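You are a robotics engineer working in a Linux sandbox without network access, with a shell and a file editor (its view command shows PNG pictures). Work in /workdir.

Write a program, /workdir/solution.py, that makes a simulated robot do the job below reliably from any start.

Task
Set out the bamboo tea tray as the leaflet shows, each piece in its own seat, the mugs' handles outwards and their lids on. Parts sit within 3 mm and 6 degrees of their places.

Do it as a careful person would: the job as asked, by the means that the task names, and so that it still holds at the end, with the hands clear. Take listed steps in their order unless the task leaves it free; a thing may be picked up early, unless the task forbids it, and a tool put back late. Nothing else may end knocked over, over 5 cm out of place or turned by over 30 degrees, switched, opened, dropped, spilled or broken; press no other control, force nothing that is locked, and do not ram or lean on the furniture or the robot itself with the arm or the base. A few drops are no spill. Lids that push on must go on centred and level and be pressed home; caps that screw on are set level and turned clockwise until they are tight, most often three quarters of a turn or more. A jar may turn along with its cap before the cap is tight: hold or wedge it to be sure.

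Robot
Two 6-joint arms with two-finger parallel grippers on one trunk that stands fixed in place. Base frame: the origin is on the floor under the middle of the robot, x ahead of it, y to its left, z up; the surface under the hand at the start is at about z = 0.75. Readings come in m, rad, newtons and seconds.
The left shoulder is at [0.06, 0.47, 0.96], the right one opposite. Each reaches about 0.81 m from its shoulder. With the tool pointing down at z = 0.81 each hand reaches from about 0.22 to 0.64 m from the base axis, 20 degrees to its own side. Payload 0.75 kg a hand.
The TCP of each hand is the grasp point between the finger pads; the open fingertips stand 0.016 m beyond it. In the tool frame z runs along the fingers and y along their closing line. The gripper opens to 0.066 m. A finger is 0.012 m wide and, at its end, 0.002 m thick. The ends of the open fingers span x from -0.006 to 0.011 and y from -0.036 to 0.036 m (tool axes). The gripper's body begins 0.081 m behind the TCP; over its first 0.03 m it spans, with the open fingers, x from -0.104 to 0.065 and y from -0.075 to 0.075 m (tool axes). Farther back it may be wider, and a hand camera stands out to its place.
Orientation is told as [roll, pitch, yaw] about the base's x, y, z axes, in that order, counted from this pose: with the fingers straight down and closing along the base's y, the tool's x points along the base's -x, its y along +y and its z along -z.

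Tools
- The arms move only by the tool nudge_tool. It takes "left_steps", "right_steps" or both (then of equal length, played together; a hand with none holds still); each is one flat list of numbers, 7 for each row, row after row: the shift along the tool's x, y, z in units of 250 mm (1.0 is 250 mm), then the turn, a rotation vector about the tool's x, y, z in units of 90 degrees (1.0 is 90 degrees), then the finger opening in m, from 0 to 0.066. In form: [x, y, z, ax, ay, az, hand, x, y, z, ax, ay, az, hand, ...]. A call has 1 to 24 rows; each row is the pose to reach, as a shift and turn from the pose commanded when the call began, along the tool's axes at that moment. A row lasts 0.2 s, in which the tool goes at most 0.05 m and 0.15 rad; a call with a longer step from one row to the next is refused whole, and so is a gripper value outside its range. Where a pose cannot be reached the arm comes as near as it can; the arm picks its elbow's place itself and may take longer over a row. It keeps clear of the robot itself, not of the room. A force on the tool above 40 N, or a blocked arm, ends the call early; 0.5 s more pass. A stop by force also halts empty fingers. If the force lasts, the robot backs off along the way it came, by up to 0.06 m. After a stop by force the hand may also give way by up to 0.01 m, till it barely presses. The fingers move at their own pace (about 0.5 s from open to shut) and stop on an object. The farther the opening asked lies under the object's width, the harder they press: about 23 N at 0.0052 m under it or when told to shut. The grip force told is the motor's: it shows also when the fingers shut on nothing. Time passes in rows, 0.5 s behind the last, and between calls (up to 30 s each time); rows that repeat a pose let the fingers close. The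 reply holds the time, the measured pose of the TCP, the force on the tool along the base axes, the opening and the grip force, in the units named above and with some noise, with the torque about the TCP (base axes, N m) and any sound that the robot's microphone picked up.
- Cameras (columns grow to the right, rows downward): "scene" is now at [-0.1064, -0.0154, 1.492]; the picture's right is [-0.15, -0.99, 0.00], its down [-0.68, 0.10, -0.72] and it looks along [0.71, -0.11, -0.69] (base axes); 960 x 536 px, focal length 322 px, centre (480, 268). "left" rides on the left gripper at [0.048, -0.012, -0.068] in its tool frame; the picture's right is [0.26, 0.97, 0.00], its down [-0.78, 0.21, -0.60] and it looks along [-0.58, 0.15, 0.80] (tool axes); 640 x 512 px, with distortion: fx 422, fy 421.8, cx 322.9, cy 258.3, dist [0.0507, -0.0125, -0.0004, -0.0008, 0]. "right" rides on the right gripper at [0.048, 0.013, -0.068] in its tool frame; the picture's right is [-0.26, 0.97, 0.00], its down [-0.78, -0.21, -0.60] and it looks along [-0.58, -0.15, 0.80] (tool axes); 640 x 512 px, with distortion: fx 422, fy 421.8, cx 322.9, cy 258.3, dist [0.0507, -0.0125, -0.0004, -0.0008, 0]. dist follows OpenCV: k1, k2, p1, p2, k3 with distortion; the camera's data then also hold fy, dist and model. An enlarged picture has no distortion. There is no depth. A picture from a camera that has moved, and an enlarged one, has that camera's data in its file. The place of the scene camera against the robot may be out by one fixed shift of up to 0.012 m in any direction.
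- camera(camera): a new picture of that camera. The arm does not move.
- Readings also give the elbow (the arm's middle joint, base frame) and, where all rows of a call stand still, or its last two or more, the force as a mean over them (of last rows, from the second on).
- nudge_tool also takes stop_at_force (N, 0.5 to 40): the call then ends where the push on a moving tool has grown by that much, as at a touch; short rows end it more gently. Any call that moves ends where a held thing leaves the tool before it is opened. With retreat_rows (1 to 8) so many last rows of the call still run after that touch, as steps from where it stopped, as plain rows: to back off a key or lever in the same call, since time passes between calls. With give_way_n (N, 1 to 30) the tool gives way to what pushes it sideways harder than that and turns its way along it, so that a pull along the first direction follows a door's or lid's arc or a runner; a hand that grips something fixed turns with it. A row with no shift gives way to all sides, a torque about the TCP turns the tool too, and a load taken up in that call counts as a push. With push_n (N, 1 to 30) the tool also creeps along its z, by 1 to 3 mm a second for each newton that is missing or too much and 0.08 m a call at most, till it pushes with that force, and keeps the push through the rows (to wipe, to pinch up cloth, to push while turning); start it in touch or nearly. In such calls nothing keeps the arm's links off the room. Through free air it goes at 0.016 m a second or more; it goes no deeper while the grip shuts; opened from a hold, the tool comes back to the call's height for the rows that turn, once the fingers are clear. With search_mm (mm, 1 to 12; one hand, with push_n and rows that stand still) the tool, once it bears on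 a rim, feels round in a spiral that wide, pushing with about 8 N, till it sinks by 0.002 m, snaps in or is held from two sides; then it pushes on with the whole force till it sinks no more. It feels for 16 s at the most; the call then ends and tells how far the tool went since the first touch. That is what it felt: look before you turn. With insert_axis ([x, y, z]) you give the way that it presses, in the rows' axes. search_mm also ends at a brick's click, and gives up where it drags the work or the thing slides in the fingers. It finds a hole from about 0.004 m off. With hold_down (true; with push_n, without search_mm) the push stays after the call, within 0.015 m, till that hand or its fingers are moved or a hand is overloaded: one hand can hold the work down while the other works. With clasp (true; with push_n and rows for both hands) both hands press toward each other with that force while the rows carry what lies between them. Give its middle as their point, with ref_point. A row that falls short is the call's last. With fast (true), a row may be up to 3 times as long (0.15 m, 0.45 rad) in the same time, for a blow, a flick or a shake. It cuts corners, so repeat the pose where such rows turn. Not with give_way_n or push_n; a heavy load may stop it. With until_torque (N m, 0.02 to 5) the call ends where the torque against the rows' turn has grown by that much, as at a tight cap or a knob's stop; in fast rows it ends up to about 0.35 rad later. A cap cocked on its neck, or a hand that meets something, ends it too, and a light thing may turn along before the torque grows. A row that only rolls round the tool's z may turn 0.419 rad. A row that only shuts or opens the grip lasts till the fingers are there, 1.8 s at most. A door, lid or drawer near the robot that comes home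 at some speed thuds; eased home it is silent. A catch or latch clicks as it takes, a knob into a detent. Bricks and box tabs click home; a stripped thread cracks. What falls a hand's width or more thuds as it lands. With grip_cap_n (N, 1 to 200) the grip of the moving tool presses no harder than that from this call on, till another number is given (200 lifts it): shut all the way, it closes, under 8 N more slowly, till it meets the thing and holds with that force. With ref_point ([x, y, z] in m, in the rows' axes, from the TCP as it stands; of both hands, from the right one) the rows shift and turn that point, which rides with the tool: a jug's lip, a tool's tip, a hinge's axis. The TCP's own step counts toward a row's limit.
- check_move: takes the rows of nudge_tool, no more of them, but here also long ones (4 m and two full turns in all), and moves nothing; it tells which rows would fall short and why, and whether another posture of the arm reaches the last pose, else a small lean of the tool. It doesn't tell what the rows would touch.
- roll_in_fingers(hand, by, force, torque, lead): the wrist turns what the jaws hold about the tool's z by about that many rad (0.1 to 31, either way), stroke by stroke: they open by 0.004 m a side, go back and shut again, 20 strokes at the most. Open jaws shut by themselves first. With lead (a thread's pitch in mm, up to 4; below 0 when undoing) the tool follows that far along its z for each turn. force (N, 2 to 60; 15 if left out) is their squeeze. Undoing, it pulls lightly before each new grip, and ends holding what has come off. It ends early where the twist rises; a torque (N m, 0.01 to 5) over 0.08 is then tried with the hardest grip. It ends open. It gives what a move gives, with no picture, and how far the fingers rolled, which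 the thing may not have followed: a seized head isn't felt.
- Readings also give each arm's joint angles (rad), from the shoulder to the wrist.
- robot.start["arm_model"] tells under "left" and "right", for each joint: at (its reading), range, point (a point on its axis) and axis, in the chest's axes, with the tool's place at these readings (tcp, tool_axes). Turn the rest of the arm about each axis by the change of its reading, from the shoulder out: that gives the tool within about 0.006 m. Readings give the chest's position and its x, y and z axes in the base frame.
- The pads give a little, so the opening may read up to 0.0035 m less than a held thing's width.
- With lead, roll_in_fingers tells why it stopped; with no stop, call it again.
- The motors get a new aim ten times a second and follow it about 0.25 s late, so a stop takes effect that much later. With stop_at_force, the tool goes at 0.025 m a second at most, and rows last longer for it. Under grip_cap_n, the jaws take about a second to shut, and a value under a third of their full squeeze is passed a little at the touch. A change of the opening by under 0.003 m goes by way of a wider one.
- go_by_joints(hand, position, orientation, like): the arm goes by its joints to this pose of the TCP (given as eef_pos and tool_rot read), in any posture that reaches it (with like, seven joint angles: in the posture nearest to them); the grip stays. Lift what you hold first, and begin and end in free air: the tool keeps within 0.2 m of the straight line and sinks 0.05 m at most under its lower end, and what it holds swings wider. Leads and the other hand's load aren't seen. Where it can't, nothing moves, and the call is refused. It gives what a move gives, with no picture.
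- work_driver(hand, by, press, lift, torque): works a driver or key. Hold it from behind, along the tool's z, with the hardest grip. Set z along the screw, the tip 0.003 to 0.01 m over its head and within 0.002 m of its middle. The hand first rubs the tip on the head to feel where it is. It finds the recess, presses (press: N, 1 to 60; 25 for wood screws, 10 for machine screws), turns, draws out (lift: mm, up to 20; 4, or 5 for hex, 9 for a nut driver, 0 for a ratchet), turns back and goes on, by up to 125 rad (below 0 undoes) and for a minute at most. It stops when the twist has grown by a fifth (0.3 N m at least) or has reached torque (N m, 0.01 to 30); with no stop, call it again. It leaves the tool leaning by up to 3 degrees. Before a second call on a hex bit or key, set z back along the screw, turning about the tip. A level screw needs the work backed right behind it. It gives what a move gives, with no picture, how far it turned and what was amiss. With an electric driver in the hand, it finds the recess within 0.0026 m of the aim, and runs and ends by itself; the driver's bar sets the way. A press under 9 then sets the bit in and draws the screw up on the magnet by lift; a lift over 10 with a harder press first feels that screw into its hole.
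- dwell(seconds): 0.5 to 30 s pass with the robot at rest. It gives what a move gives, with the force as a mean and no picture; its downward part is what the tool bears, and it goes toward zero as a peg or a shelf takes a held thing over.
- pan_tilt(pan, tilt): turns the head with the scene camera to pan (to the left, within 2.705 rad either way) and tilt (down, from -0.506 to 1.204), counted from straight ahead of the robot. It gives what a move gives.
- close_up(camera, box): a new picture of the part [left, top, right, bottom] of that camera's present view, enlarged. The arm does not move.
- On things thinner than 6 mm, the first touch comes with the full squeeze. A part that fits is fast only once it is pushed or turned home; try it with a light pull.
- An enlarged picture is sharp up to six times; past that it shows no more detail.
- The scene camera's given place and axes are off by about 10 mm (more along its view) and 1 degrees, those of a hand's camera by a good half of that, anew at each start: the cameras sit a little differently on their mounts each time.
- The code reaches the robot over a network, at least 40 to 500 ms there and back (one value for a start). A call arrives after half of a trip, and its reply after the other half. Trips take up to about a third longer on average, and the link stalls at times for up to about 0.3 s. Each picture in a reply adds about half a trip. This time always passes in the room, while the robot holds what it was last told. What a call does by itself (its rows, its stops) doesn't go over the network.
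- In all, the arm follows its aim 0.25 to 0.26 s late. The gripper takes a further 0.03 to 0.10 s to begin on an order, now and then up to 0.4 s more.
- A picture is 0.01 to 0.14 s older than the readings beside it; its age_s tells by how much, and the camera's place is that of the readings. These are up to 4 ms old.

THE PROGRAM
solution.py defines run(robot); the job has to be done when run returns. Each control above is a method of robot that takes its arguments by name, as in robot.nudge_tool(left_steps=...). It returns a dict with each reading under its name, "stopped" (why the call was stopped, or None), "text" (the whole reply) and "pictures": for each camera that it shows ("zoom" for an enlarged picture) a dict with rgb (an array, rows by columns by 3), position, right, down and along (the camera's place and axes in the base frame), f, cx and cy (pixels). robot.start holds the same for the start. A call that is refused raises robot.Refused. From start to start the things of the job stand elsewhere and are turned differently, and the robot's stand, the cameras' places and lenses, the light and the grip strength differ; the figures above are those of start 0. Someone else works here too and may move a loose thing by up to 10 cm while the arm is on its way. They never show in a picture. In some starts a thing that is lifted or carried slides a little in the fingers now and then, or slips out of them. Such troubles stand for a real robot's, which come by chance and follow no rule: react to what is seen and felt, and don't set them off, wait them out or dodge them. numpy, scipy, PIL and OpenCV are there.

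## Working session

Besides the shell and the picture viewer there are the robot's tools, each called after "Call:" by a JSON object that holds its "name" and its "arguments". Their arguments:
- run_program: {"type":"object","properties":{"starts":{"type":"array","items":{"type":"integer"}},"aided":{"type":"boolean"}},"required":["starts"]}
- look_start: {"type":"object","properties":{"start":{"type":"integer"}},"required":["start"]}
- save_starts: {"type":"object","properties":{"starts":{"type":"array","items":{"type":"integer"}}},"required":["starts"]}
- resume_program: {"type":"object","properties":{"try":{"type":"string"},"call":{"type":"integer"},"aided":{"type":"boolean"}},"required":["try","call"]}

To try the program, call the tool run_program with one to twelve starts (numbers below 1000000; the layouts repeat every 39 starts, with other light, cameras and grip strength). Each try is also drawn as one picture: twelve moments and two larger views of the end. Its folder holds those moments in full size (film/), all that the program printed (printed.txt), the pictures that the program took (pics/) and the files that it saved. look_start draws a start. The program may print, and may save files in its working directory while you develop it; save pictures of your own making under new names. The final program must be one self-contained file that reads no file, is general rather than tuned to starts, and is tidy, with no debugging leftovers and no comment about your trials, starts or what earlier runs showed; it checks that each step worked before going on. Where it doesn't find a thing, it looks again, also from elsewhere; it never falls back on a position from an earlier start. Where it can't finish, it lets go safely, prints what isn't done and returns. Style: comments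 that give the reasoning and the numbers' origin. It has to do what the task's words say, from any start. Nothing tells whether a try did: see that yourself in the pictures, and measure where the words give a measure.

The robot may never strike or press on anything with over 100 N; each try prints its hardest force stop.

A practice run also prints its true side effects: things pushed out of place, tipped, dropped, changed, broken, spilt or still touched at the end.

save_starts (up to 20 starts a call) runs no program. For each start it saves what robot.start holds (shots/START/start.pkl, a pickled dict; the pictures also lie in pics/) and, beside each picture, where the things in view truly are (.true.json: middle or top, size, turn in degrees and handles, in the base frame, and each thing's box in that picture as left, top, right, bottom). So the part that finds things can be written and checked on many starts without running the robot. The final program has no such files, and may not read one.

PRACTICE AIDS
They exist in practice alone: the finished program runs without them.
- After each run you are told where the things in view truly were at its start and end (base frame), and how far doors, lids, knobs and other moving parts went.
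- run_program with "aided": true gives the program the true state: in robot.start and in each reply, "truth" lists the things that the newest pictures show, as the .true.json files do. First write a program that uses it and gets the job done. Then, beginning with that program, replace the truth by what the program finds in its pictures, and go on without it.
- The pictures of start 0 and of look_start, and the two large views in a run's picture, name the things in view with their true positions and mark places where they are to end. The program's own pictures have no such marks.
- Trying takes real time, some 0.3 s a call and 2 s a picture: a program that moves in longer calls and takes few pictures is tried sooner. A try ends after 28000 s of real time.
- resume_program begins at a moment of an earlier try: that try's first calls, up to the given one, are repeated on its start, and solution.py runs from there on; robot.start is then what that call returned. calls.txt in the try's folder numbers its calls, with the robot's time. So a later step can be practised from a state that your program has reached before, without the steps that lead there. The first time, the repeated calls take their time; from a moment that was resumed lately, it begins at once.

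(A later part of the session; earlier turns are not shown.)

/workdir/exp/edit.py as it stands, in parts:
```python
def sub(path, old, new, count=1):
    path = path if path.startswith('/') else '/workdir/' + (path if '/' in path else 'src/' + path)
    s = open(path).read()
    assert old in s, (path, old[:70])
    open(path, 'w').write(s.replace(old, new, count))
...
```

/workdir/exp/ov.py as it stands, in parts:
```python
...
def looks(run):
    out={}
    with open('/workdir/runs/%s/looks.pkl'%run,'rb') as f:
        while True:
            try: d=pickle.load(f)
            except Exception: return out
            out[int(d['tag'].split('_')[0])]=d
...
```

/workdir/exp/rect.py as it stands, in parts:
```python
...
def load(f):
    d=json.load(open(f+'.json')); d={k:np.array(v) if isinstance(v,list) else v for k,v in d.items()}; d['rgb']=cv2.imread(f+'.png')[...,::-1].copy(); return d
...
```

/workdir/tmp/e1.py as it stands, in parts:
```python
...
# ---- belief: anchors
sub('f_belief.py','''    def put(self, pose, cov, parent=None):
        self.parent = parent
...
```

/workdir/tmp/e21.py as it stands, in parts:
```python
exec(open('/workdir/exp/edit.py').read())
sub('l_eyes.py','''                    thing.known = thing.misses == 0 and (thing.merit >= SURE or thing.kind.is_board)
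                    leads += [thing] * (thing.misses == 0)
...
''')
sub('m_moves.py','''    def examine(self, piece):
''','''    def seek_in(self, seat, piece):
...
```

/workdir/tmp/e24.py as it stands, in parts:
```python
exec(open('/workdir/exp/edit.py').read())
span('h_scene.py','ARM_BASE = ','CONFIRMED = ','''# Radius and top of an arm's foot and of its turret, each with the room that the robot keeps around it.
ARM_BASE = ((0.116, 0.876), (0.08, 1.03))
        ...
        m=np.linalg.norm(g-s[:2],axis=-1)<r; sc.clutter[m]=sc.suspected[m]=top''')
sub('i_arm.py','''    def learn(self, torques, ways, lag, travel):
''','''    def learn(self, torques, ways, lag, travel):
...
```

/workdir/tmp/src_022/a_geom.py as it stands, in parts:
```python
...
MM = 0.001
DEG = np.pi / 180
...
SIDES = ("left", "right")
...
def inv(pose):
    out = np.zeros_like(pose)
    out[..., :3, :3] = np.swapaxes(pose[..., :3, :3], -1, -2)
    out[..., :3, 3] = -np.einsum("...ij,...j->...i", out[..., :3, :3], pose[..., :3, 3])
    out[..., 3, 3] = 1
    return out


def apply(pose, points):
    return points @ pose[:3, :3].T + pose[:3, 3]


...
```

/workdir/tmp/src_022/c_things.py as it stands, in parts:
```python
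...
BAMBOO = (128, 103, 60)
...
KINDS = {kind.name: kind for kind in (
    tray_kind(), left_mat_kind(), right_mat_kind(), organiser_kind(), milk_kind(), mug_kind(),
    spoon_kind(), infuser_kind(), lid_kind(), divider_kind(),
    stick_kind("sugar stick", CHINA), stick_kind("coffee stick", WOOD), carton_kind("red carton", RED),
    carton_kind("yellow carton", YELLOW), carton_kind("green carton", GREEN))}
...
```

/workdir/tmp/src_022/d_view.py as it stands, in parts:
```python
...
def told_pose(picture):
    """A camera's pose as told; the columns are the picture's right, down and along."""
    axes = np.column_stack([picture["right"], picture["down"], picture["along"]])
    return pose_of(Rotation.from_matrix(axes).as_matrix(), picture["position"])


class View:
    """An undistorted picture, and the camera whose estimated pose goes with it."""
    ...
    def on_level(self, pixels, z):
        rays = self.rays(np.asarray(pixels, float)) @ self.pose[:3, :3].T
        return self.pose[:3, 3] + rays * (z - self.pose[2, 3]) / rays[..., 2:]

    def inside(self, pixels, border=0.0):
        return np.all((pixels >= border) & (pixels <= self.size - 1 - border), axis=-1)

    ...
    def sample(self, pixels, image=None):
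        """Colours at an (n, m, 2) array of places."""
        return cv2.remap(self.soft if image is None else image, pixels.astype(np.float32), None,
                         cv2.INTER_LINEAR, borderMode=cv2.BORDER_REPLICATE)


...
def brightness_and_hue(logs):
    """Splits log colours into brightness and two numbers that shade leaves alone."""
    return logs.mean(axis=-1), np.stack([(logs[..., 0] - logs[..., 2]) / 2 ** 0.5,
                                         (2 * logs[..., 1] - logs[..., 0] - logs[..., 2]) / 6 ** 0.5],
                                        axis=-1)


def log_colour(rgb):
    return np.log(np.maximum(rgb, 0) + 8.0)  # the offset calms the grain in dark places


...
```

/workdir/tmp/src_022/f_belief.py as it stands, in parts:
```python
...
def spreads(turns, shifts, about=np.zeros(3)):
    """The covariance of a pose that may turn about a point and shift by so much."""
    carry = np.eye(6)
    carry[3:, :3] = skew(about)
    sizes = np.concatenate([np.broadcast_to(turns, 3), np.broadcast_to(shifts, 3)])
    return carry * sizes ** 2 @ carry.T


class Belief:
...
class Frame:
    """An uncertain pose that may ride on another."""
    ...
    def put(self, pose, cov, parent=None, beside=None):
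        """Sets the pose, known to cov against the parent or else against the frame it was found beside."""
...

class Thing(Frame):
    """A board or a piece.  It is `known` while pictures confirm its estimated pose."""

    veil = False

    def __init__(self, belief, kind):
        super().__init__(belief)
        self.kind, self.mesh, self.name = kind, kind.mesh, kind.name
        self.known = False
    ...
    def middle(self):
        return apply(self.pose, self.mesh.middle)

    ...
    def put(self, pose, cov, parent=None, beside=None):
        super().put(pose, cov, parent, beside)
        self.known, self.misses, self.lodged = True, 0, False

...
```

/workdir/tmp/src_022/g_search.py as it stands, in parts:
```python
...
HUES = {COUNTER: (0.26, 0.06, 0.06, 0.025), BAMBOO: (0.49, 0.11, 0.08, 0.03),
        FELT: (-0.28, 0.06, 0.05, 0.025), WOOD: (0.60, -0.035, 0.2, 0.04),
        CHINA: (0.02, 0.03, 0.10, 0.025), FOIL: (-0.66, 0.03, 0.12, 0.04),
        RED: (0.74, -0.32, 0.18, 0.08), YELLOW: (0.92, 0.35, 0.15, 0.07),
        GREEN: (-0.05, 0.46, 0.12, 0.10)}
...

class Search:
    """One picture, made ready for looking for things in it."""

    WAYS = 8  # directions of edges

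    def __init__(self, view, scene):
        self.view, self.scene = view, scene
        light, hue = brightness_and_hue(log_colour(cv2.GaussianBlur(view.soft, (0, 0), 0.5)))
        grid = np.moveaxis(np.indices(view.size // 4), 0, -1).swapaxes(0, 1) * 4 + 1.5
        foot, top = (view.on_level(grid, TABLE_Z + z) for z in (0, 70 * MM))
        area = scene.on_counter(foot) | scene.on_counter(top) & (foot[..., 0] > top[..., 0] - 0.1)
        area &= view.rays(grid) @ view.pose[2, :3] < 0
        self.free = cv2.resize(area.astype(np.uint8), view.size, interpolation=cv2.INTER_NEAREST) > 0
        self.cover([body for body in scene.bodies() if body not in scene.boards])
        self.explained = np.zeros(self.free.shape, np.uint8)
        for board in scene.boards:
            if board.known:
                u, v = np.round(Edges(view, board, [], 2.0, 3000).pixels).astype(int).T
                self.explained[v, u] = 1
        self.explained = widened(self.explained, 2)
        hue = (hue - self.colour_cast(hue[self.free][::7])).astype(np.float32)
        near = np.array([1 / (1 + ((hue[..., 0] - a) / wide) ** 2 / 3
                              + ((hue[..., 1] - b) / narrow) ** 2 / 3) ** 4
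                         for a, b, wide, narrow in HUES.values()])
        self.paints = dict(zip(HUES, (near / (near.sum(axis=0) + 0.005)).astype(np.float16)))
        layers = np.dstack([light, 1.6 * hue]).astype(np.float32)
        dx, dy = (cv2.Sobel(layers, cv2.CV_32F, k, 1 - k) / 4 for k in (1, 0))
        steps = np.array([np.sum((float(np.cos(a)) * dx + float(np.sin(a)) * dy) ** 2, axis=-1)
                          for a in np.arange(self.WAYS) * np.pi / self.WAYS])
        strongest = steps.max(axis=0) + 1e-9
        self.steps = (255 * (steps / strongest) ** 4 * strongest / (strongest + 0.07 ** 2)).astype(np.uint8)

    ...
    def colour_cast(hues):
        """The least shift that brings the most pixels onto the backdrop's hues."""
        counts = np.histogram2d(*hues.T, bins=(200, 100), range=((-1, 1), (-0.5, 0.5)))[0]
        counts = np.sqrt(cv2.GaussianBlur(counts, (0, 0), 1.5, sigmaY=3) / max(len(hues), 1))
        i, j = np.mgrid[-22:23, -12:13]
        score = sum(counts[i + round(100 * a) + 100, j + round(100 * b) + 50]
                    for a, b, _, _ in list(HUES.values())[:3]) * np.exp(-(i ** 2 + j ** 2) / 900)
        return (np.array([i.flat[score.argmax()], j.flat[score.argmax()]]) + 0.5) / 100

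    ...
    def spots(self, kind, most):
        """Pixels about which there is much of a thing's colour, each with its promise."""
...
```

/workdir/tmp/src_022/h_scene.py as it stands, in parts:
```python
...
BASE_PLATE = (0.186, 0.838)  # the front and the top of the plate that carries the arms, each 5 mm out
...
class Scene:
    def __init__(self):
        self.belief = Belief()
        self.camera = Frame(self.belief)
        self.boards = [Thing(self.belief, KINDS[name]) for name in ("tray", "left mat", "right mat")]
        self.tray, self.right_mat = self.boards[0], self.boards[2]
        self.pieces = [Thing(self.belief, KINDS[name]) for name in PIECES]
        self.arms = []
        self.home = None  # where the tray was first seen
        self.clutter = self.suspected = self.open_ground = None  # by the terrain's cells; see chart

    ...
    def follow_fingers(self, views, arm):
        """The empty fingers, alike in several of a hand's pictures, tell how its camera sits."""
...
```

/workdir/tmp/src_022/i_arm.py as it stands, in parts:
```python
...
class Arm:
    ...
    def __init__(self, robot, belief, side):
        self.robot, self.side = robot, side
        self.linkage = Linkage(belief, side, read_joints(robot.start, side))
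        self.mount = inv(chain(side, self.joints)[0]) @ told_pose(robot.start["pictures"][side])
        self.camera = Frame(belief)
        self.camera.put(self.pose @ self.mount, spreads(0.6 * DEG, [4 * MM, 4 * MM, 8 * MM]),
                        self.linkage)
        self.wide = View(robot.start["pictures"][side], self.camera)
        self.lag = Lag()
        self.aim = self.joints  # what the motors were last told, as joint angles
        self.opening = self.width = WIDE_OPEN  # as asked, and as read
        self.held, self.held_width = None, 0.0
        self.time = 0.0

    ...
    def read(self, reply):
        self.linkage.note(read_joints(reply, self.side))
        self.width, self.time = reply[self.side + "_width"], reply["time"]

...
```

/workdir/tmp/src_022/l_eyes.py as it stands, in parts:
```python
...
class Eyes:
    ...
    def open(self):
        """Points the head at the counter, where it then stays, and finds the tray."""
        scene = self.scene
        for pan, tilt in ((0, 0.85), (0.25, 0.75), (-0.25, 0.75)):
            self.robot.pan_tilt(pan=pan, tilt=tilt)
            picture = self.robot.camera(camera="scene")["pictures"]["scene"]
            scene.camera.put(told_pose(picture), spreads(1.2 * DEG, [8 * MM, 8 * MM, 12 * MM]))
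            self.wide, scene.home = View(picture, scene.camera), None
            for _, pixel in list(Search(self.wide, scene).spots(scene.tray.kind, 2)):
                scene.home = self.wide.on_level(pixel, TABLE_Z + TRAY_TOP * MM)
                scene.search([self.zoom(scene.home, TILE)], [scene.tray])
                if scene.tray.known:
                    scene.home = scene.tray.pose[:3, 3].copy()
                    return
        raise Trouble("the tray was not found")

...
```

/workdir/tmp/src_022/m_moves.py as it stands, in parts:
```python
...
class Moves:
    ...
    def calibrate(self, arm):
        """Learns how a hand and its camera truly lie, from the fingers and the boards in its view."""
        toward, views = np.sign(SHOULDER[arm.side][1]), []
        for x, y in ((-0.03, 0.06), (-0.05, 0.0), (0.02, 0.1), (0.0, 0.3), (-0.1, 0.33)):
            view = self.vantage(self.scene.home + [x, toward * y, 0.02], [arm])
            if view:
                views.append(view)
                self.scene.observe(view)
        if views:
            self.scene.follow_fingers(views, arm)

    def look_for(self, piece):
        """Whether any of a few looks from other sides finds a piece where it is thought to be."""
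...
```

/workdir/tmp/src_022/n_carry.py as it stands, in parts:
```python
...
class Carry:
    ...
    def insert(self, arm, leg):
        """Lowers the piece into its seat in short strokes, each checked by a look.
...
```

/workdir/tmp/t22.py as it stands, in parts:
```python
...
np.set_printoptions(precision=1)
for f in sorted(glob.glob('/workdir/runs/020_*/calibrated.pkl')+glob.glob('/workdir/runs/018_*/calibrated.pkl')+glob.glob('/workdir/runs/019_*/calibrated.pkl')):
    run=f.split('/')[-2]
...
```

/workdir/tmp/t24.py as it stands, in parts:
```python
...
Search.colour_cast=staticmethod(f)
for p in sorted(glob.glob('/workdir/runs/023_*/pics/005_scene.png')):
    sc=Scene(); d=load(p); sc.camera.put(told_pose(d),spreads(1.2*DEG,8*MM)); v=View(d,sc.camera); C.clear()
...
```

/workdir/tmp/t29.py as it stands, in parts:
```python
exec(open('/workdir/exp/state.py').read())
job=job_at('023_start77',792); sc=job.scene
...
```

```bash
cd /workdir && python3 - <<'E'
exec(open('/workdir/exp/edit.py').read())
sub('f_belief.py','''class Thing(Frame):''','''class Camera(Frame):
    cast = (0.0, 0.0)  # what it adds to every hue, once a surface of known hue has told that


class Thing(Frame):''')
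sub('h_scene.py','self.camera = Frame(self.belief)','self.camera = Camera(self.belief)')
sub('i_arm.py','self.camera = Frame(belief)','self.camera = Camera(belief)')
sub('g_search.py','''class Search:
''','''def judge_cast(views, middle, half, hue):
    """Learns a camera's colour cast from its views of a level rectangle that is mostly of one hue."""
    points = middle + np.insert(np.mgrid[-1:1:15j, -1:1:15j].T * half, 2, 0, axis=-1)
    seen = np.vstack([brightness_and_hue(log_colour(view.sample(pixels)))[1][view.inside(pixels)]
                      for view in views for pixels in [view.pixels(points)]])
    if len(seen) > 50:
        views[0].camera.cast = np.median(seen, axis=0) - hue


class Search:
''')
sub('g_search.py','''        hue = (hue - self.colour_cast(hue[self.free][::7])).astype(np.float32)
''','''        hue = hue - view.camera.cast
        hue = (hue - self.colour_cast(hue[self.free][::7])).astype(np.float32)
''')
sub('g_search.py','''        """The least shift that brings the most pixels onto the backdrop's hues."""''',
'''        """What is left of the cast: the least shift that brings most pixels onto the backdrop's hues."""''')
sub('g_search.py','np.mgrid[-22:23, -12:13]','np.mgrid[-12:13, -8:9]')
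sub('l_eyes.py','''            self.wide, scene.home = View(picture, scene.camera), None
''','''            self.wide, scene.home = View(picture, scene.camera), None
            judge_cast([self.wide], (0.09, 0, BASE_PLATE[1]), (0.06, 0.15), (0, 0))  # the plate is grey
''')
sub('m_moves.py','''            self.scene.follow_fingers(views, arm)
''','''            self.scene.follow_fingers(views, arm)
            judge_cast(views, self.scene.tray.middle, (0.1, 0.13), HUES[BAMBOO][:2])
''')
E
cat > tmp/t25.py <<'E'
exec(open('/workdir/exp/state.py').read())
np.set_printoptions(precision=2)
def old(hues):
        counts = np.histogram2d(*hues.T, bins=(200, 100), range=((-1, 1), (-0.5, 0.5)))[0]
        counts = np.sqrt(cv2.GaussianBlur(counts, (0, 0), 1.5, sigmaY=3) / max(len(hues), 1))
        i, j = np.mgrid[-22:23, -12:13]
        score = sum(counts[i + round(100 * a) + 100, j + round(100 * b) + 50]
                    for a, b, _, _ in list(HUES.values())[:3]) * np.exp(-(i ** 2 + j ** 2) / 900)
        return (np.array([i.flat[score.argmax()], j.flat[score.argmax()]]) + 0.5) / 100
cc=Search.colour_cast; C=[]; cur=[None]
def f(h): r=cc(h); C.append((r+cur[0].cast,old(h+cur[0].cast))); return r
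Search.colour_cast=staticmethod(f)
for run in sorted(glob.glob('/workdir/runs/023_*')+glob.glob('/workdir/runs/020_*')+glob.glob('/workdir/runs/018_*')):
    ps=sorted(glob.glob(run+'/pics/0??_scene.png'))
    if len(ps)<2: print(run,'none'); continue
    sc=Scene(); d=load(ps[1] if '000' in ps[0] else ps[0]); sc.camera.put(told_pose(d),spreads(1.2*DEG,8*MM)); v=View(d,sc.camera); C.clear()
    judge_cast([v], (0.09, 0, BASE_PLATE[1]), (0.06, 0.15), (0, 0)); cur[0]=sc.camera
    s=Search(v,sc); sp=[(round(a,2),v.on_level(b,0.77)[:2]) for a,b in s.spots(sc.tray.kind,2)]
    L=looks(run.split('/')[-1]) if os.path.exists(run+'/looks.pkl') else {}
    print(run.split('/')[-1],'plate',sc.camera.cast,'new/old',*C[0],*sp, L and L[min(L)]['things'][0][2][:2,3])
E
timeout 550 python3 tmp/t25.py; ls runs/023_start61/pics | head -40; grep " see " runs/023_start61/log.txt | head -24 | cut -c1-60; cat exp/ov.py | head -30
```

```text
/workdir/runs/018_start20 none
/workdir/runs/018_start21 none
/workdir/runs/018_start22 none
/workdir/runs/018_start23 none
/workdir/runs/018_start24 none
/workdir/runs/018_start25 none
/workdir/runs/018_start26 none
/workdir/runs/018_start27 none
/workdir/runs/018_start28 none
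/workdir/runs/018_start29 none
/workdir/runs/018_start30 none
/workdir/runs/018_start31 none
/workdir/runs/020_start102 none
/workdir/runs/020_start23 none
/workdir/runs/020_start27 none
/workdir/runs/020_start32 none
/workdir/runs/020_start33 none
/workdir/runs/020_start34 none
/workdir/runs/020_start35 none
/workdir/runs/020_start36 none
/workdir/runs/020_start37 none
/workdir/runs/020_start38 none
/workdir/runs/020_start69 none
/workdir/runs/020_start83 none
023_start122 plate [0.12 0.01] new/old [0.12 0.  ] [ 0.1  -0.01] (0.8, array([0.58, 0.11])) (0.27, array([ 0.52, -0.09])) [0.58 0.11]
023_start42 plate [ 0.03 -0.01] new/old [ 0.03 -0.02] [ 0.03 -0.03] (0.88, array([ 0.48, -0.08])) (0.4, array([ 0.43, -0.27])) [ 0.49 -0.09]
023_start46 plate [0.13 0.  ] new/old [ 0.14 -0.  ] [-0.07 -0.04] (0.82, array([ 0.52, -0.  ])) (0.29, array([ 0.47, -0.2 ])) {}
023_start53 plate [0.05 0.02] new/old [0.05 0.  ] [0.04 0.01] (0.86, array([ 0.51, -0.08])) (0.34, array([ 0.45, -0.27])) [ 0.5  -0.08]
023_start55 plate [0.09 0.01] new/old [ 0.09 -0.01] [ 0.09 -0.01] (0.87, array([0.42, 0.08])) (0.37, array([ 0.47, -0.11])) [0.44 0.07]
023_start61 plate [0.01 0.01] new/old [0.02 0.01] [0.01 0.01] (0.88, array([0.4 , 0.02])) (0.37, array([ 0.36, -0.16])) [0.43 0.01]
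023_start71 plate [-0.01  0.01] new/old [-0.02 -0.  ] [-0.01  0.01] (0.83, array([0.56, 0.04])) (0.31, array([ 0.5 , -0.16])) [0.58 0.02]
023_start72 plate [0.02 0.01] new/old [0.03 0.  ] [0.03 0.01] (0.83, array([ 0.5 , -0.09])) (0.32, array([ 0.56, -0.3 ])) [ 0.54 -0.09]
023_start74 plate [-0.    0.03] new/old [0.   0.01] [0.01 0.01] (0.86, array([ 0.46, -0.13])) (0.38, array([0.51, 0.06])) [ 0.49 -0.11]
023_start75 plate [0.03 0.03] new/old [0.03 0.01] [0.04 0.01] (0.88, array([0.5 , 0.04])) (0.38, array([0.45, 0.23])) [0.5  0.06]
023_start76 plate [0.09 0.02] new/old [0.09 0.02] [0.09 0.01] (0.84, array([0.44, 0.06])) (0.36, array([ 0.49, -0.14])) [0.48 0.06]
023_start77 plate [0.03 0.01] new/old [ 0.04 -0.  ] [0.04 0.01] (0.89, array([0.36, 0.05])) (0.4, array([ 0.4 , -0.13])) [0.4  0.04]
000_left.json
000_left.png
000_right.json
000_right.png
000_scene.json
000_scene.png
005_scene.json
005_scene.png
006_zoom.json
006_zoom.png
007_zoom.json
007_zoom.png
008_zoom.json
008_zoom.png
009_zoom.json
009_zoom.png
010_scene.json
010_scene.png
013_left.json
013_left.png
015_left.json
015_left.png
018_left.json
018_left.png
021_left.json
021_left.png
023_left.json
023_left.png
029_right.json
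029_right.png
031_right.json
031_right.png
034_right.json
034_right.png
038_right.json
038_right.png
042_right.json
042_right.png
048_zoom.json
048_zoom.png
   5.7 c8   see 6_zoom tra:0.96
   5.7 c8   see 7_zoom tra:0.97
   5.7 c8   see 8_zoom tra:0.94
   5.7 c8   see 6_zoom tra:0.96 lefmat:0.63 rigmat:0.68
   5.7 c8   see 7_zoom lefmat:0.69 tra:0.97
   5.7 c8   see 8_zoom rigmat:0.72 tra:0.93
  18.5 c11   see 11_left tra:0.91 lefmat:0.90 inf:0.75
  22.0 c13   see 13_left tra:0.86 rigmat:0.94 org:0.96 mil:0
  25.7 c15   see 15_left tra:0.89 rigmat:0.95 lefmat:1.00 di
  30.8 c17   see 17_left lefmat:0.86 spo:0.88 mug:0.85 spo:0
  34.6 c19   see 19_left lefmat:0.83 spo:0.94 spo:0.92 inf:0
  45.6 c23   see 23_right tra:0.83 lefmat:0.58 spo:0.49! spo
  48.9 c25   see 25_right tra:0.97 lefmat:0.77 spo:0.82 spo:
  52.5 c27   see 27_right tra:0.84 lefmat:0.90 rigmat:0.98 g
  58.9 c30   see 30_right rigmat:0.77 org:0.90 sugsti:0.76 d
  66.1 c33   see 33_right rigmat:0.83 tra:0.85 cofsti:0.74 s
  75.7 c40   see 38_zoom tra:0.97 lefmat:0.79 rigmat:0.83 or
  75.7 c40   see 39_zoom lefmat:0.82 tra:0.97 spo:0.90 mug:0
  75.7 c40   see 40_zoom rigmat:0.88 tra:0.98 org:0.95 cofst
  75.7 c40   see 38_zoom tra:0.97 lefmat:0.78 rigmat:0.83 or
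  75.7 c40   see 39_zoom lefmat:0.82 tra:0.97 spo:0.90 mug:0
  75.7 c40   see 40_zoom rigmat:0.88 tra:0.98 org:0.95 cofst
  89.1 c44   see 44_left tra:0.85 rigmat:0.94
 120.3 c53   see 53_right org:0.94 rigmat:1.00 yelcar:0.95
# ov.py run k crop tag tag ... : overlays of the estimate on the program's pictures -> tmp/a.png   (tag = call number)
exec(open('/workdir/exp/dev.py').read(),globals()); src('a_geom','c_mesh','c_things','d_view','e_kin','f_belief','g_search','h_scene','i_arm')
def looks(run):
    out={}
    with open('/workdir/runs/%s/looks.pkl'%run,'rb') as f:
        while True:
            try: d=pickle.load(f)
            except Exception: return out
            out[int(d['tag'].split('_')[0])]=d
def picfile(run,n):
    calls=[int(l.split()[0]) for l in open('/workdir/runs/%s/calls.txt'%run) if l.split()[-1] in ('camera','close_up')]
    g=sorted([f for f in glob.glob('/workdir/runs/%s/pics/*.png'%run) if '/000_' not in f],key=lambda f:int(os.path.basename(f).split('_')[0]))
    assert len(g)==len(calls),(len(g),len(calls)); return g[calls.index(n)]
class Cam:
    def __init__(s,p): s.pose=p
def scene_of(run,d):
    v=View(load(picfile(run,int(d['tag'].split('_')[0]))),Cam(d['cam']))
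    B=[]
    for n,k,p in d['things']:
        if k: b=Body(KINDS[n].mesh,p); B.append((n,b))
    F=[Body(finger_mesh(round(max(w,0),4)),p) for s,p,w,pl in d['arms']]
    V=[Body(HANDS[s],p,True) for s,p,w,pl in d['arms']]+[Body(finger_root_mesh(round(w,3)),p,True) for s,p,w,pl in d['arms']]
    return v,B,F,V
if __name__=='__main__':
    run,k,crop=sys.argv[1],float(sys.argv[2]),sys.argv[3]; L=looks(run); ims=[]
    for t in sys.argv[4:]:
        raw=t.endswith('r'); d=L[int(t.rstrip('r'))]; v,B,F,V=scene_of(run,d); bs=[b for n,b in B]
        im=draw(v,[] if raw else bs+F,bs+F+V,k,spacing=4)
        if crop!='0':
            w,h=map(int,crop.split('x')); c=v.size/2
```

```bash
cd /workdir && cat > tmp/t26.py <<'E'
exec(open('/workdir/exp/state.py').read())
np.set_printoptions(precision=2)
def picfile(run,n):
    calls=[int(l.split()[0]) for l in open('/workdir/runs/%s/calls.txt'%run) if l.split()[-1] in ('camera','close_up')]
    g=sorted([f for f in glob.glob('/workdir/runs/%s/pics/*.png'%run) if '/000_' not in f],key=lambda f:int(os.path.basename(f).split('_')[0]))
    return g[calls.index(n)]
def old(hues):
        counts = np.histogram2d(*hues.T, bins=(200, 100), range=((-1, 1), (-0.5, 0.5)))[0]
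        counts = np.sqrt(cv2.GaussianBlur(counts, (0, 0), 1.5, sigmaY=3) / max(len(hues), 1))
        i, j = np.mgrid[-22:23, -12:13]
        score = sum(counts[i + round(100 * a) + 100, j + round(100 * b) + 50]
                    for a, b, _, _ in list(HUES.values())[:3]) * np.exp(-(i ** 2 + j ** 2) / 900)
        return (np.array([i.flat[score.argmax()], j.flat[score.argmax()]]) + 0.5) / 100
cc=Search.colour_cast; C=[]; cur=[None]
def f(h): r=cc(h); C.append((r+cur[0].cast,old(h+cur[0].cast))); return r
Search.colour_cast=staticmethod(f)
for run in sorted(glob.glob('/workdir/runs/023_*')):
    run=run.split('/')[-1]
    if '46' in run: continue
    L=looks(run)
    for side in SIDES:
        ds=[L[k] for k in sorted(L) if L[k]['tag'].endswith('_'+side)][:5]; vs=[]
        sc=Scene(); sc.home=ds[-1]['home']
        for t,(nm,k,p) in zip(sc.boards+sc.pieces,ds[-1]['things']):
            if k: t.put(p,np.eye(6)*1e-8)
        for d in ds:
            c=Camera(Belief()); c.put(d['cam'],np.eye(6)*1e-8); vs.append(View(load(picfile(run,int(d['tag'].split('_')[0]))),c))
        judge_cast(vs, sc.tray.middle, (0.1, 0.13), HUES[BAMBOO][:2]); cur[0]=vs[0].camera; C.clear()
        for v in vs: v.camera.cast=cur[0].cast; Search(v,sc)
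        print(run,side,cur[0].cast,'new',np.array([c[0][0] for c in C]),'old',np.array([c[1][0] for c in C]),np.array([c[0][1]-c[1][1] for c in C]))
E
timeout 550 python3 tmp/t26.py
```

```text
023_start122 left [ 0.04 -0.01] new [0.08 0.05 0.05 0.09 0.09] old [0.07 0.04 0.04 0.09 0.09] [ 0.   -0.01  0.   -0.01  0.  ]
023_start122 right [0.12 0.  ] new [0.08 0.1  0.1  0.08 0.08] old [0.07 0.1  0.1  0.09 0.09] [0. 0. 0. 0. 0.]
023_start42 left [ 0.02 -0.01] new [0.05 0.05 0.03 0.06 0.06] old [0.04 0.04 0.04 0.06 0.07] [ 0.01  0.01 -0.   -0.    0.01]
023_start42 right [ 0.01 -0.02] new [0.   0.   0.01 0.   0.  ] old [0.01 0.01 0.01 0.01 0.01] [ 0.    0.    0.    0.   -0.01]
023_start53 left [ 0.04 -0.01] new [0.06 0.06 0.04 0.08 0.08] old [0.07 0.04 0.04 0.07 0.07] [-0.    0.01 -0.   -0.    0.01]
023_start53 right [0.08 0.01] new [0.08 0.08 0.08 0.07 0.06] old [0.07 0.07 0.06 0.07 0.06] [-0.   -0.    0.01 -0.   -0.  ]
023_start55 left [-0.02 -0.01] new [0.02 0.   0.01 0.03 0.03] old [ 0.03 -0.01  0.03  0.04  0.04] [ 0.01  0.01 -0.   -0.    0.01]
023_start55 right [ 0.07 -0.01] new [0.07 0.09 0.07 0.09 0.09] old [0.06 0.09 0.07 0.07 0.07] [0. 0. 0. 0. 0.]
023_start61 left [-0.09 -0.01] new [-0.05 -0.06 -0.06 -0.04 -0.04] old [-0.04 -0.06 -0.06 -0.04 -0.04] [-0. -0. -0. -0. -0.]
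023_start61 right [ 0.01 -0.  ] new [0. 0. 0. 0. 0.] old [-0.01 -0.01  0.01  0.01 -0.01] [-0. -0. -0. -0. -0.]
023_start71 left [-0.02 -0.  ] new [ 0.01  0.01 -0.01  0.02  0.01] old [ 0.01  0.01 -0.01  0.03  0.01] [-0.    0.01 -0.    0.01 -0.  ]
023_start71 right [0.01 0.  ] new [ 0.    0.   -0.02  0.01  0.  ] old [-0.01  0.01 -0.01  0.01  0.01] [ 0.    0.   -0.01  0.    0.  ]
023_start72 left [ 0.04 -0.01] new [0.05 0.04 0.04 0.05 0.06] old [0.06 0.04 0.04 0.06 0.07] [-0. -0. -0. -0. -0.]
023_start72 right [0.02 0.01] new [0.   0.   0.02 0.02 0.01] old [-0.01  0.01  0.03  0.03  0.01] [ 0.01 -0.   -0.   -0.    0.01]
023_start74 left [-0.02 -0.  ] new [-0.   -0.02 -0.02  0.03  0.03] old [ 0.01 -0.03 -0.01  0.03  0.03] [-0. -0. -0. -0. -0.]
023_start74 right [ 0.01 -0.01] new [0.01 0.01 0.02 0.01 0.01] old [0.01 0.01 0.01 0.01 0.01] [-0. -0. -0. -0. -0.]
023_start75 left [-0.    0.01] new [0.04 0.   0.02 0.04 0.04] old [0.04 0.01 0.03 0.04 0.04] [ 0.01 -0.   -0.    0.01  0.01]
023_start75 right [0.05 0.01] new [0.04 0.03 0.04 0.02 0.02] old [0.04 0.04 0.03 0.03 0.03] [0. 0. 0. 0. 0.]
023_start76 left [0.03 0.01] new [0.06 0.05 0.06 0.06 0.06] old [0.07 0.04 0.04 0.07 0.07] [-0.    0.01  0.01 -0.   -0.  ]
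023_start76 right [0.21 0.  ] new [0.18 0.2  0.22 0.21 0.2 ] old [0.15 0.17 0.18 0.18 0.18] [0. 0. 0. 0. 0.]
023_start77 left [0.06 0.  ] new [0.1  0.09 0.09 0.1  0.1 ] old [0.09 0.09 0.09 0.1  0.1 ] [0. 0. 0. 0. 0.]
023_start77 right [0.08 0.01] new [0.08 0.08 0.09 0.09 0.09] old [0.07 0.07 0.07 0.09 0.09] [-0. -0. -0. -0. -0.]
```

```bash
cd /workdir && sed -n 1,110p src/k_route.py; grep -n "CARRY infuser\|CARRY lid\|CARRY mug" runs/023_start61/log.txt | cut -c1-200
```

```text
# --------------------------------------------------------------------------
# Routes.  A piece goes to its seat in one grip where one arm reaches both ends
# with it; else it is set down on the way, or passed from hand to hand.
# --------------------------------------------------------------------------

def other_side(side):
    return SIDES[1 - SIDES.index(side)]


class Seat:
    """A piece's place, given in the frame of what carries it.

    depth: how far above its place a piece first meets the seat's rim.
    slack: how far it may be off sideways and still go in.
    drops: heights over its place at which it may be let go, once the seat guides it.
    """

    def __init__(self, name, base, place, depth, slack, drops=(0,)):
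        self.kind, self.base, self.place = KINDS[name], base, np.array(place) * MM
        self.depth, self.slack, self.drops = depth * MM, slack * MM, np.array(drops) * MM
        self.rot = turn(np.sign(place[1]) * np.pi / 2 * Z) if name == "mug" else np.eye(3)
        self.piece, self.upper = None, []
        if isinstance(base, Seat):
            base.upper.append(self)

    def is_open(self):
        """Whether its piece may still be turned to rights: that is a mug, till it carries something."""
        return self.kind.name == "mug" and not any(seat.piece for seat in self.upper)

    def carrier(self):
        return self.base.piece if isinstance(self.base, Seat) else self.base

    def pose(self):
        base = self.carrier().pose
        if isinstance(self.base, Seat):
            base = self.base.kind.aligned(base, self.base.pose())
        return base @ pose_of(self.rot, self.place)

    def goals(self, route):
        """The poses in which a piece may be let go, their drops and their costs; none if something lies there."""
        likes, middle = self.kind.likes(), self.kind.mesh.middle
        core = middle + (self.kind.skin - middle) * [0.8, 0.8, 1]
        barred = route.terrain.headroom(shifted(self.pose(), self.depth * Z)[None], core)[0, 0] < -4 * MM
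        drops = np.repeat(self.drops, len(likes))
        return (shifted(np.tile(self.pose() @ likes, (len(self.drops), 1, 1)), drops[:, None] * Z), drops,
                drops / (25 * MM) + (np.inf if barred else 0))

    def holds(self, piece):
        """Whether a piece is in this seat.

        A piece that is down in its seat cannot be over 2 mm off sideways, so the tests that count
        are those of height and angle.  They are well within the task's 3 mm and 6 degrees, except
        for slim pieces, which lean by up to 4 degrees in their holes.  A piece that has passed
        is not taken out again for what may be the error of a distant look.
        """
        if not (piece.known and piece.kind is self.kind and self.carrier()):
            return False
        pose = self.pose()
        way = piece.middle - apply(pose, piece.mesh.middle)
        angle = (6.5 if self.kind.is_slim else 3.2 if self.is_open() else 4) * DEG
        errors = np.array([np.linalg.norm(way[:2]) / (3.5 * MM), way[2] / (2.4 * MM), -way[2] / (6 * MM),
                           self.kind.apart(piece.pose, pose) / angle])
        return errors.max() < (1.3 if piece is self.piece else 1)

    def lodge(self):
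        """Ties its piece to the carrier.  A glimpse past other things can lead an estimate astray;
        that is undone here, and left for the last inspection to decide."""
        piece = self.piece
        if not self.holds(piece):
            piece.put(self.kind.aligned(self.pose(), piece.pose), piece.slack(1.5 * DEG, 0.8 * MM),
                      self.carrier())
        elif piece.parent is not self.carrier():
            piece.put(piece.pose, piece.slack(1.5 * DEG, 0.8 * MM), self.carrier())
        piece.lodged = True


class Aside:
    """Stands in for a seat where a piece only has to get out of the way: off the tray, and far from a point."""

    depth = 0.0

    def __init__(self, point, distance=0.17):
        self.point, self.distance = point, distance

    def goals(self, route):
        spots, costs = route.free_spots(None, route.kind.rests[:1])
        kept = ((np.linalg.norm(spots[:, :2, 3] - self.point[:2], axis=1) > self.distance)
                & (distances(route.scene.tray.kind.solids, apply(inv(route.scene.tray.pose), spots[:, :3, 3]))
                   > 20 * MM))
        costs += 3 * np.abs(spots[:, 1, 3] - route.piece.middle[1])  # it has to come back, too
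        spots = (spots[kept][:100, None] @ route.likes).reshape(-1, 4, 4)
        return spots, np.zeros(len(spots)), np.repeat(costs[kept][:100], len(route.likes))

    @staticmethod
    def holds(piece):
        return False


class Leg:
    """One carry: the arm, its grip, the piece's pose as planned and as gripped, and where to."""

    def __init__(self, cost, side, grips, origin, tool):
        self.cost, self.side, self.origin = cost, side, origin
        self.grip, self.width, self.opening = grips.poses[0], grips.widths[0], grips.openings[0]
        self.gripped, self.first_opening = tool @ inv(self.grip), self.opening
        self.target, self.drop, self.seated, self.taker = None, 0.0, False, None


1139:1773.2 c878 CARRY mug [573.6 515.1 794.1] tilt 0 seat [-62. -96.   8.] left cost 1.2 w5 pad[  9.1 -29.6  73.2] lean 20>20 seat drop 0 cpu 74
1198:1891.0 c930 CARRY mug [622.7 247.5 799.1] tilt 9 seat [-62.  96.   8.] left cost 1.9 w5 pad[  2.1 -31.   73.2] lean 21>30 seat drop 0 cpu 78
1263:2000.8 c982 CARRY infuser [433.5 500.5 782.2] tilt 0 seat [ 0.  0. 33.] left cost 0.5 w56 pad[ 0.   0.2 59.7] lean 30>30 seat drop 0 cpu 83
1330:2088.2 c1030 CARRY infuser [377.7 266.9 790. ] tilt 0 seat [ 0.  0. 33.] left cost 0.0 w56 pad[ 0.   0.  59.7] lean 0>0 seat drop 0 cpu 87
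1400:2169.9 c1078 CARRY lid [256.6 253.9 770.5] tilt 16 seat [ 0.  0. 59.] left cost 0.4 w16 pad[ 0.   0.4 18.3] lean 14>30 seat drop 0 cpu 93
1444:2233.4 c1112 CARRY lid [315.2 453.4 768.9] tilt 17 seat [ 0.  0. 59.] left cost 0.1 w16 pad[ 0.   0.  18.2] lean 17>0 seat drop 0 cpu 95
```

```bash
cd /workdir && sed -n 1139,1560p runs/023_start61/log.txt | grep "check\|STROKE\|CARRY\|votes" | cut -c1-170 | awk '/CARRY/{if(p)print p; if(q)print q; print; p="";q=""; next}{p=q;q=$0}END{print p;print q}'; ls runs/023_start61; cat > tmp/t27.py <<'E'
exec(open('/workdir/exp/state.py').read())
np.set_printoptions(precision=1)
for run in sorted(glob.glob('/workdir/runs/%s_*'%_argv[1])):
    run=run.split('/')[-1]
    try: L=looks(run); d=L[max(L)]
    except Exception: continue
    T=d['things'][0][2]; o=[]
    for nm in ('mug','infuser','lid'):
        ps=sorted([(inv(T)@p) for n,k,p in d['things'] if n==nm and k],key=lambda p:p[1,3])
        for p in ps:
            c=apply(p,[0,0,KINDS[nm].mesh.middle[2]])*1e3; o.append('%s%s'%(nm[0],(c-[-62,np.sign(c[1])*96,0])[:2]))
    print(run,*o)
E
python3 tmp/t27.py 023
```

```text
1773.2 c878 CARRY mug [573.6 515.1 794.1] tilt 0 seat [-62. -96.   8.] left cost 1.2 w5 pad[  9.1 -29.6  73.2] lean 20>20 seat drop 0 cpu 74
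1851.1 c911   STROKE mug goal 0.0 got 0.9 [ 0.  -0.3  0.1  0.6 -0.8  0.9] bend 0.73 wrist 1.00
1857.5 c916  check mug True 0.87  toseat [-0.1  0.   0.1  0.2 -0.6  0.2] 
1891.0 c930 CARRY mug [622.7 247.5 799.1] tilt 9 seat [-62.  96.   8.] left cost 1.9 w5 pad[  2.1 -31.   73.2] lean 21>30 seat drop 0 cpu 78
1968.0 c964   STROKE mug goal 0.0 got 1.3 [-0.2  0.1 -0.1 -0.5  0.   1.3] bend 1.57 wrist 0.62
1973.3 c969  check mug True 0.90  toseat [ 0.1 -0.  -0.1 -0.8 -0.2  0.3] 
2000.8 c982 CARRY infuser [433.5 500.5 782.2] tilt 0 seat [ 0.  0. 33.] left cost 0.5 w56 pad[ 0.   0.2 59.7] lean 30>30 seat drop 0 cpu 83
2083.1 c1025   STROKE infuser goal 0.0 got 0.6 [ 0.1 -0.3 -0.   0.8 -2.4  0.6] bend 0.92 wrist 0.76
2088.2 c1030  check infuser True 0.63  toseat [ 0.1 -0.   0.   0.6 -2.3  0.2] 
2088.2 c1030 CARRY infuser [377.7 266.9 790. ] tilt 0 seat [ 0.  0. 33.] left cost 0.0 w56 pad[ 0.   0.  59.7] lean 0>0 seat drop 0 cpu 87
2152.3 c1069   STROKE infuser goal 0.0 got 0.5 [-0.1  0.1  0.   0.5  0.2  0.5] bend 1.20 wrist 1.19
2157.4 c1074  check infuser True 0.73  toseat [-0.1  0.   0.   0.4  0.1  0.2] 
2169.9 c1078 CARRY lid [256.6 253.9 770.5] tilt 16 seat [ 0.  0. 59.] left cost 0.4 w16 pad[ 0.   0.4 18.3] lean 14>30 seat drop 0 cpu 93
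2227.9 c1107   STROKE lid goal 0.0 got 0.1 [-0.7  0.   0.  -0.2 -1.3  0.1] bend 0.80 wrist 0.94
2233.4 c1112  check lid True 0.82  toseat [-0.  -0.4 -0.  -0.1 -1.  -0.3] 
2233.4 c1112 CARRY lid [315.2 453.4 768.9] tilt 17 seat [ 0.  0. 59.] left cost 0.1 w16 pad[ 0.   0.  18.2] lean 17>0 seat drop 0 cpu 95
2280.5 c1138  check lid True 0.74  toseat [-0.6 -1.1 -0.   0.2 -0.6 -0.4] 
2339.7 c1164 NOTE votes org+7 cof+4 cof+2 sug+4 sug+2 div+3 div+3 mil+5 mil+5 red+5 yel+4 gre+5 spo+6 spo+7 mug+4 mug+3 inf+0 inf+0 lid+4 lid+2
calibrated.pkl
calls.txt
film
film.png
last_survey.pkl
log.txt
looks.pkl
pics
printed.txt
solution.py
survey.pkl
023_start122 m[0.4 0.4] m[-1.2 -0.7] i[-0.4 -0.1] i[-1.1 -1.5] l[ -34.4 -449.9] l[0.7 0.8]
023_start42 m[-0.5  0.4] m[-0.3 -0.3] i[-1.5 -0.8] i[-1.6  0.8] l[-2.9 -0.8] l[-2.8  0.7]
023_start53 m[ 0.3 -0.5] i[ 0.9 -0.4] i[ -4.3 176.9] l[ 1.1 -1.4] l[ 73.5 153.6]
023_start55 m[0.2 1.1] m[ 1.7 -0.5] i[ 1.1 -0.7] i[1.4 1.5] l[ 0.8 -1.4]
023_start61 m[-0.4 -0.2] m[ 0.2 -0.8] i[-3.1  0. ] i[1.5 0.3] l[-4.3  0.2]
023_start71 m[-0.5  0.6] m[0.2 1.7] i[-0.3  1.9] i[1.3 2.6] l[1.2 2.1] l[2.9 2.7]
023_start72 m[-0.8 -1.3] m[-0.4 -0.8] i[-1.4 -1.6] i[0.6 1.8] l[ 0.5 -1.1] l[ 1.6 -0.1]
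023_start74 m[0.  0.7] m[-0.3 -1.4] i[ 1.1 -0.9] i[ 1.  -3.6] l[ 1.7 -2.8] l[ 1.4 -4.9]
023_start75 m[ 1.1 -0.6] m[ 0.6 -0.2] i[ 2.6 -4.4] i[-0.3  0.8] l[ 3.3 -3.8] l[0.5 1.5]
023_start76 m[-0.6  1.4] m[-0.8  1.2] i[1.7 2.2] i[-1.2  0. ] l[1.7 3.2] l[-2.   0.3]
023_start77 m[ 0.4 -1.7] m[-0.  -0.4] i[ 0.6 -0.7] i[ 1.3 -1.4] l[ 0.1 -0. ]
```

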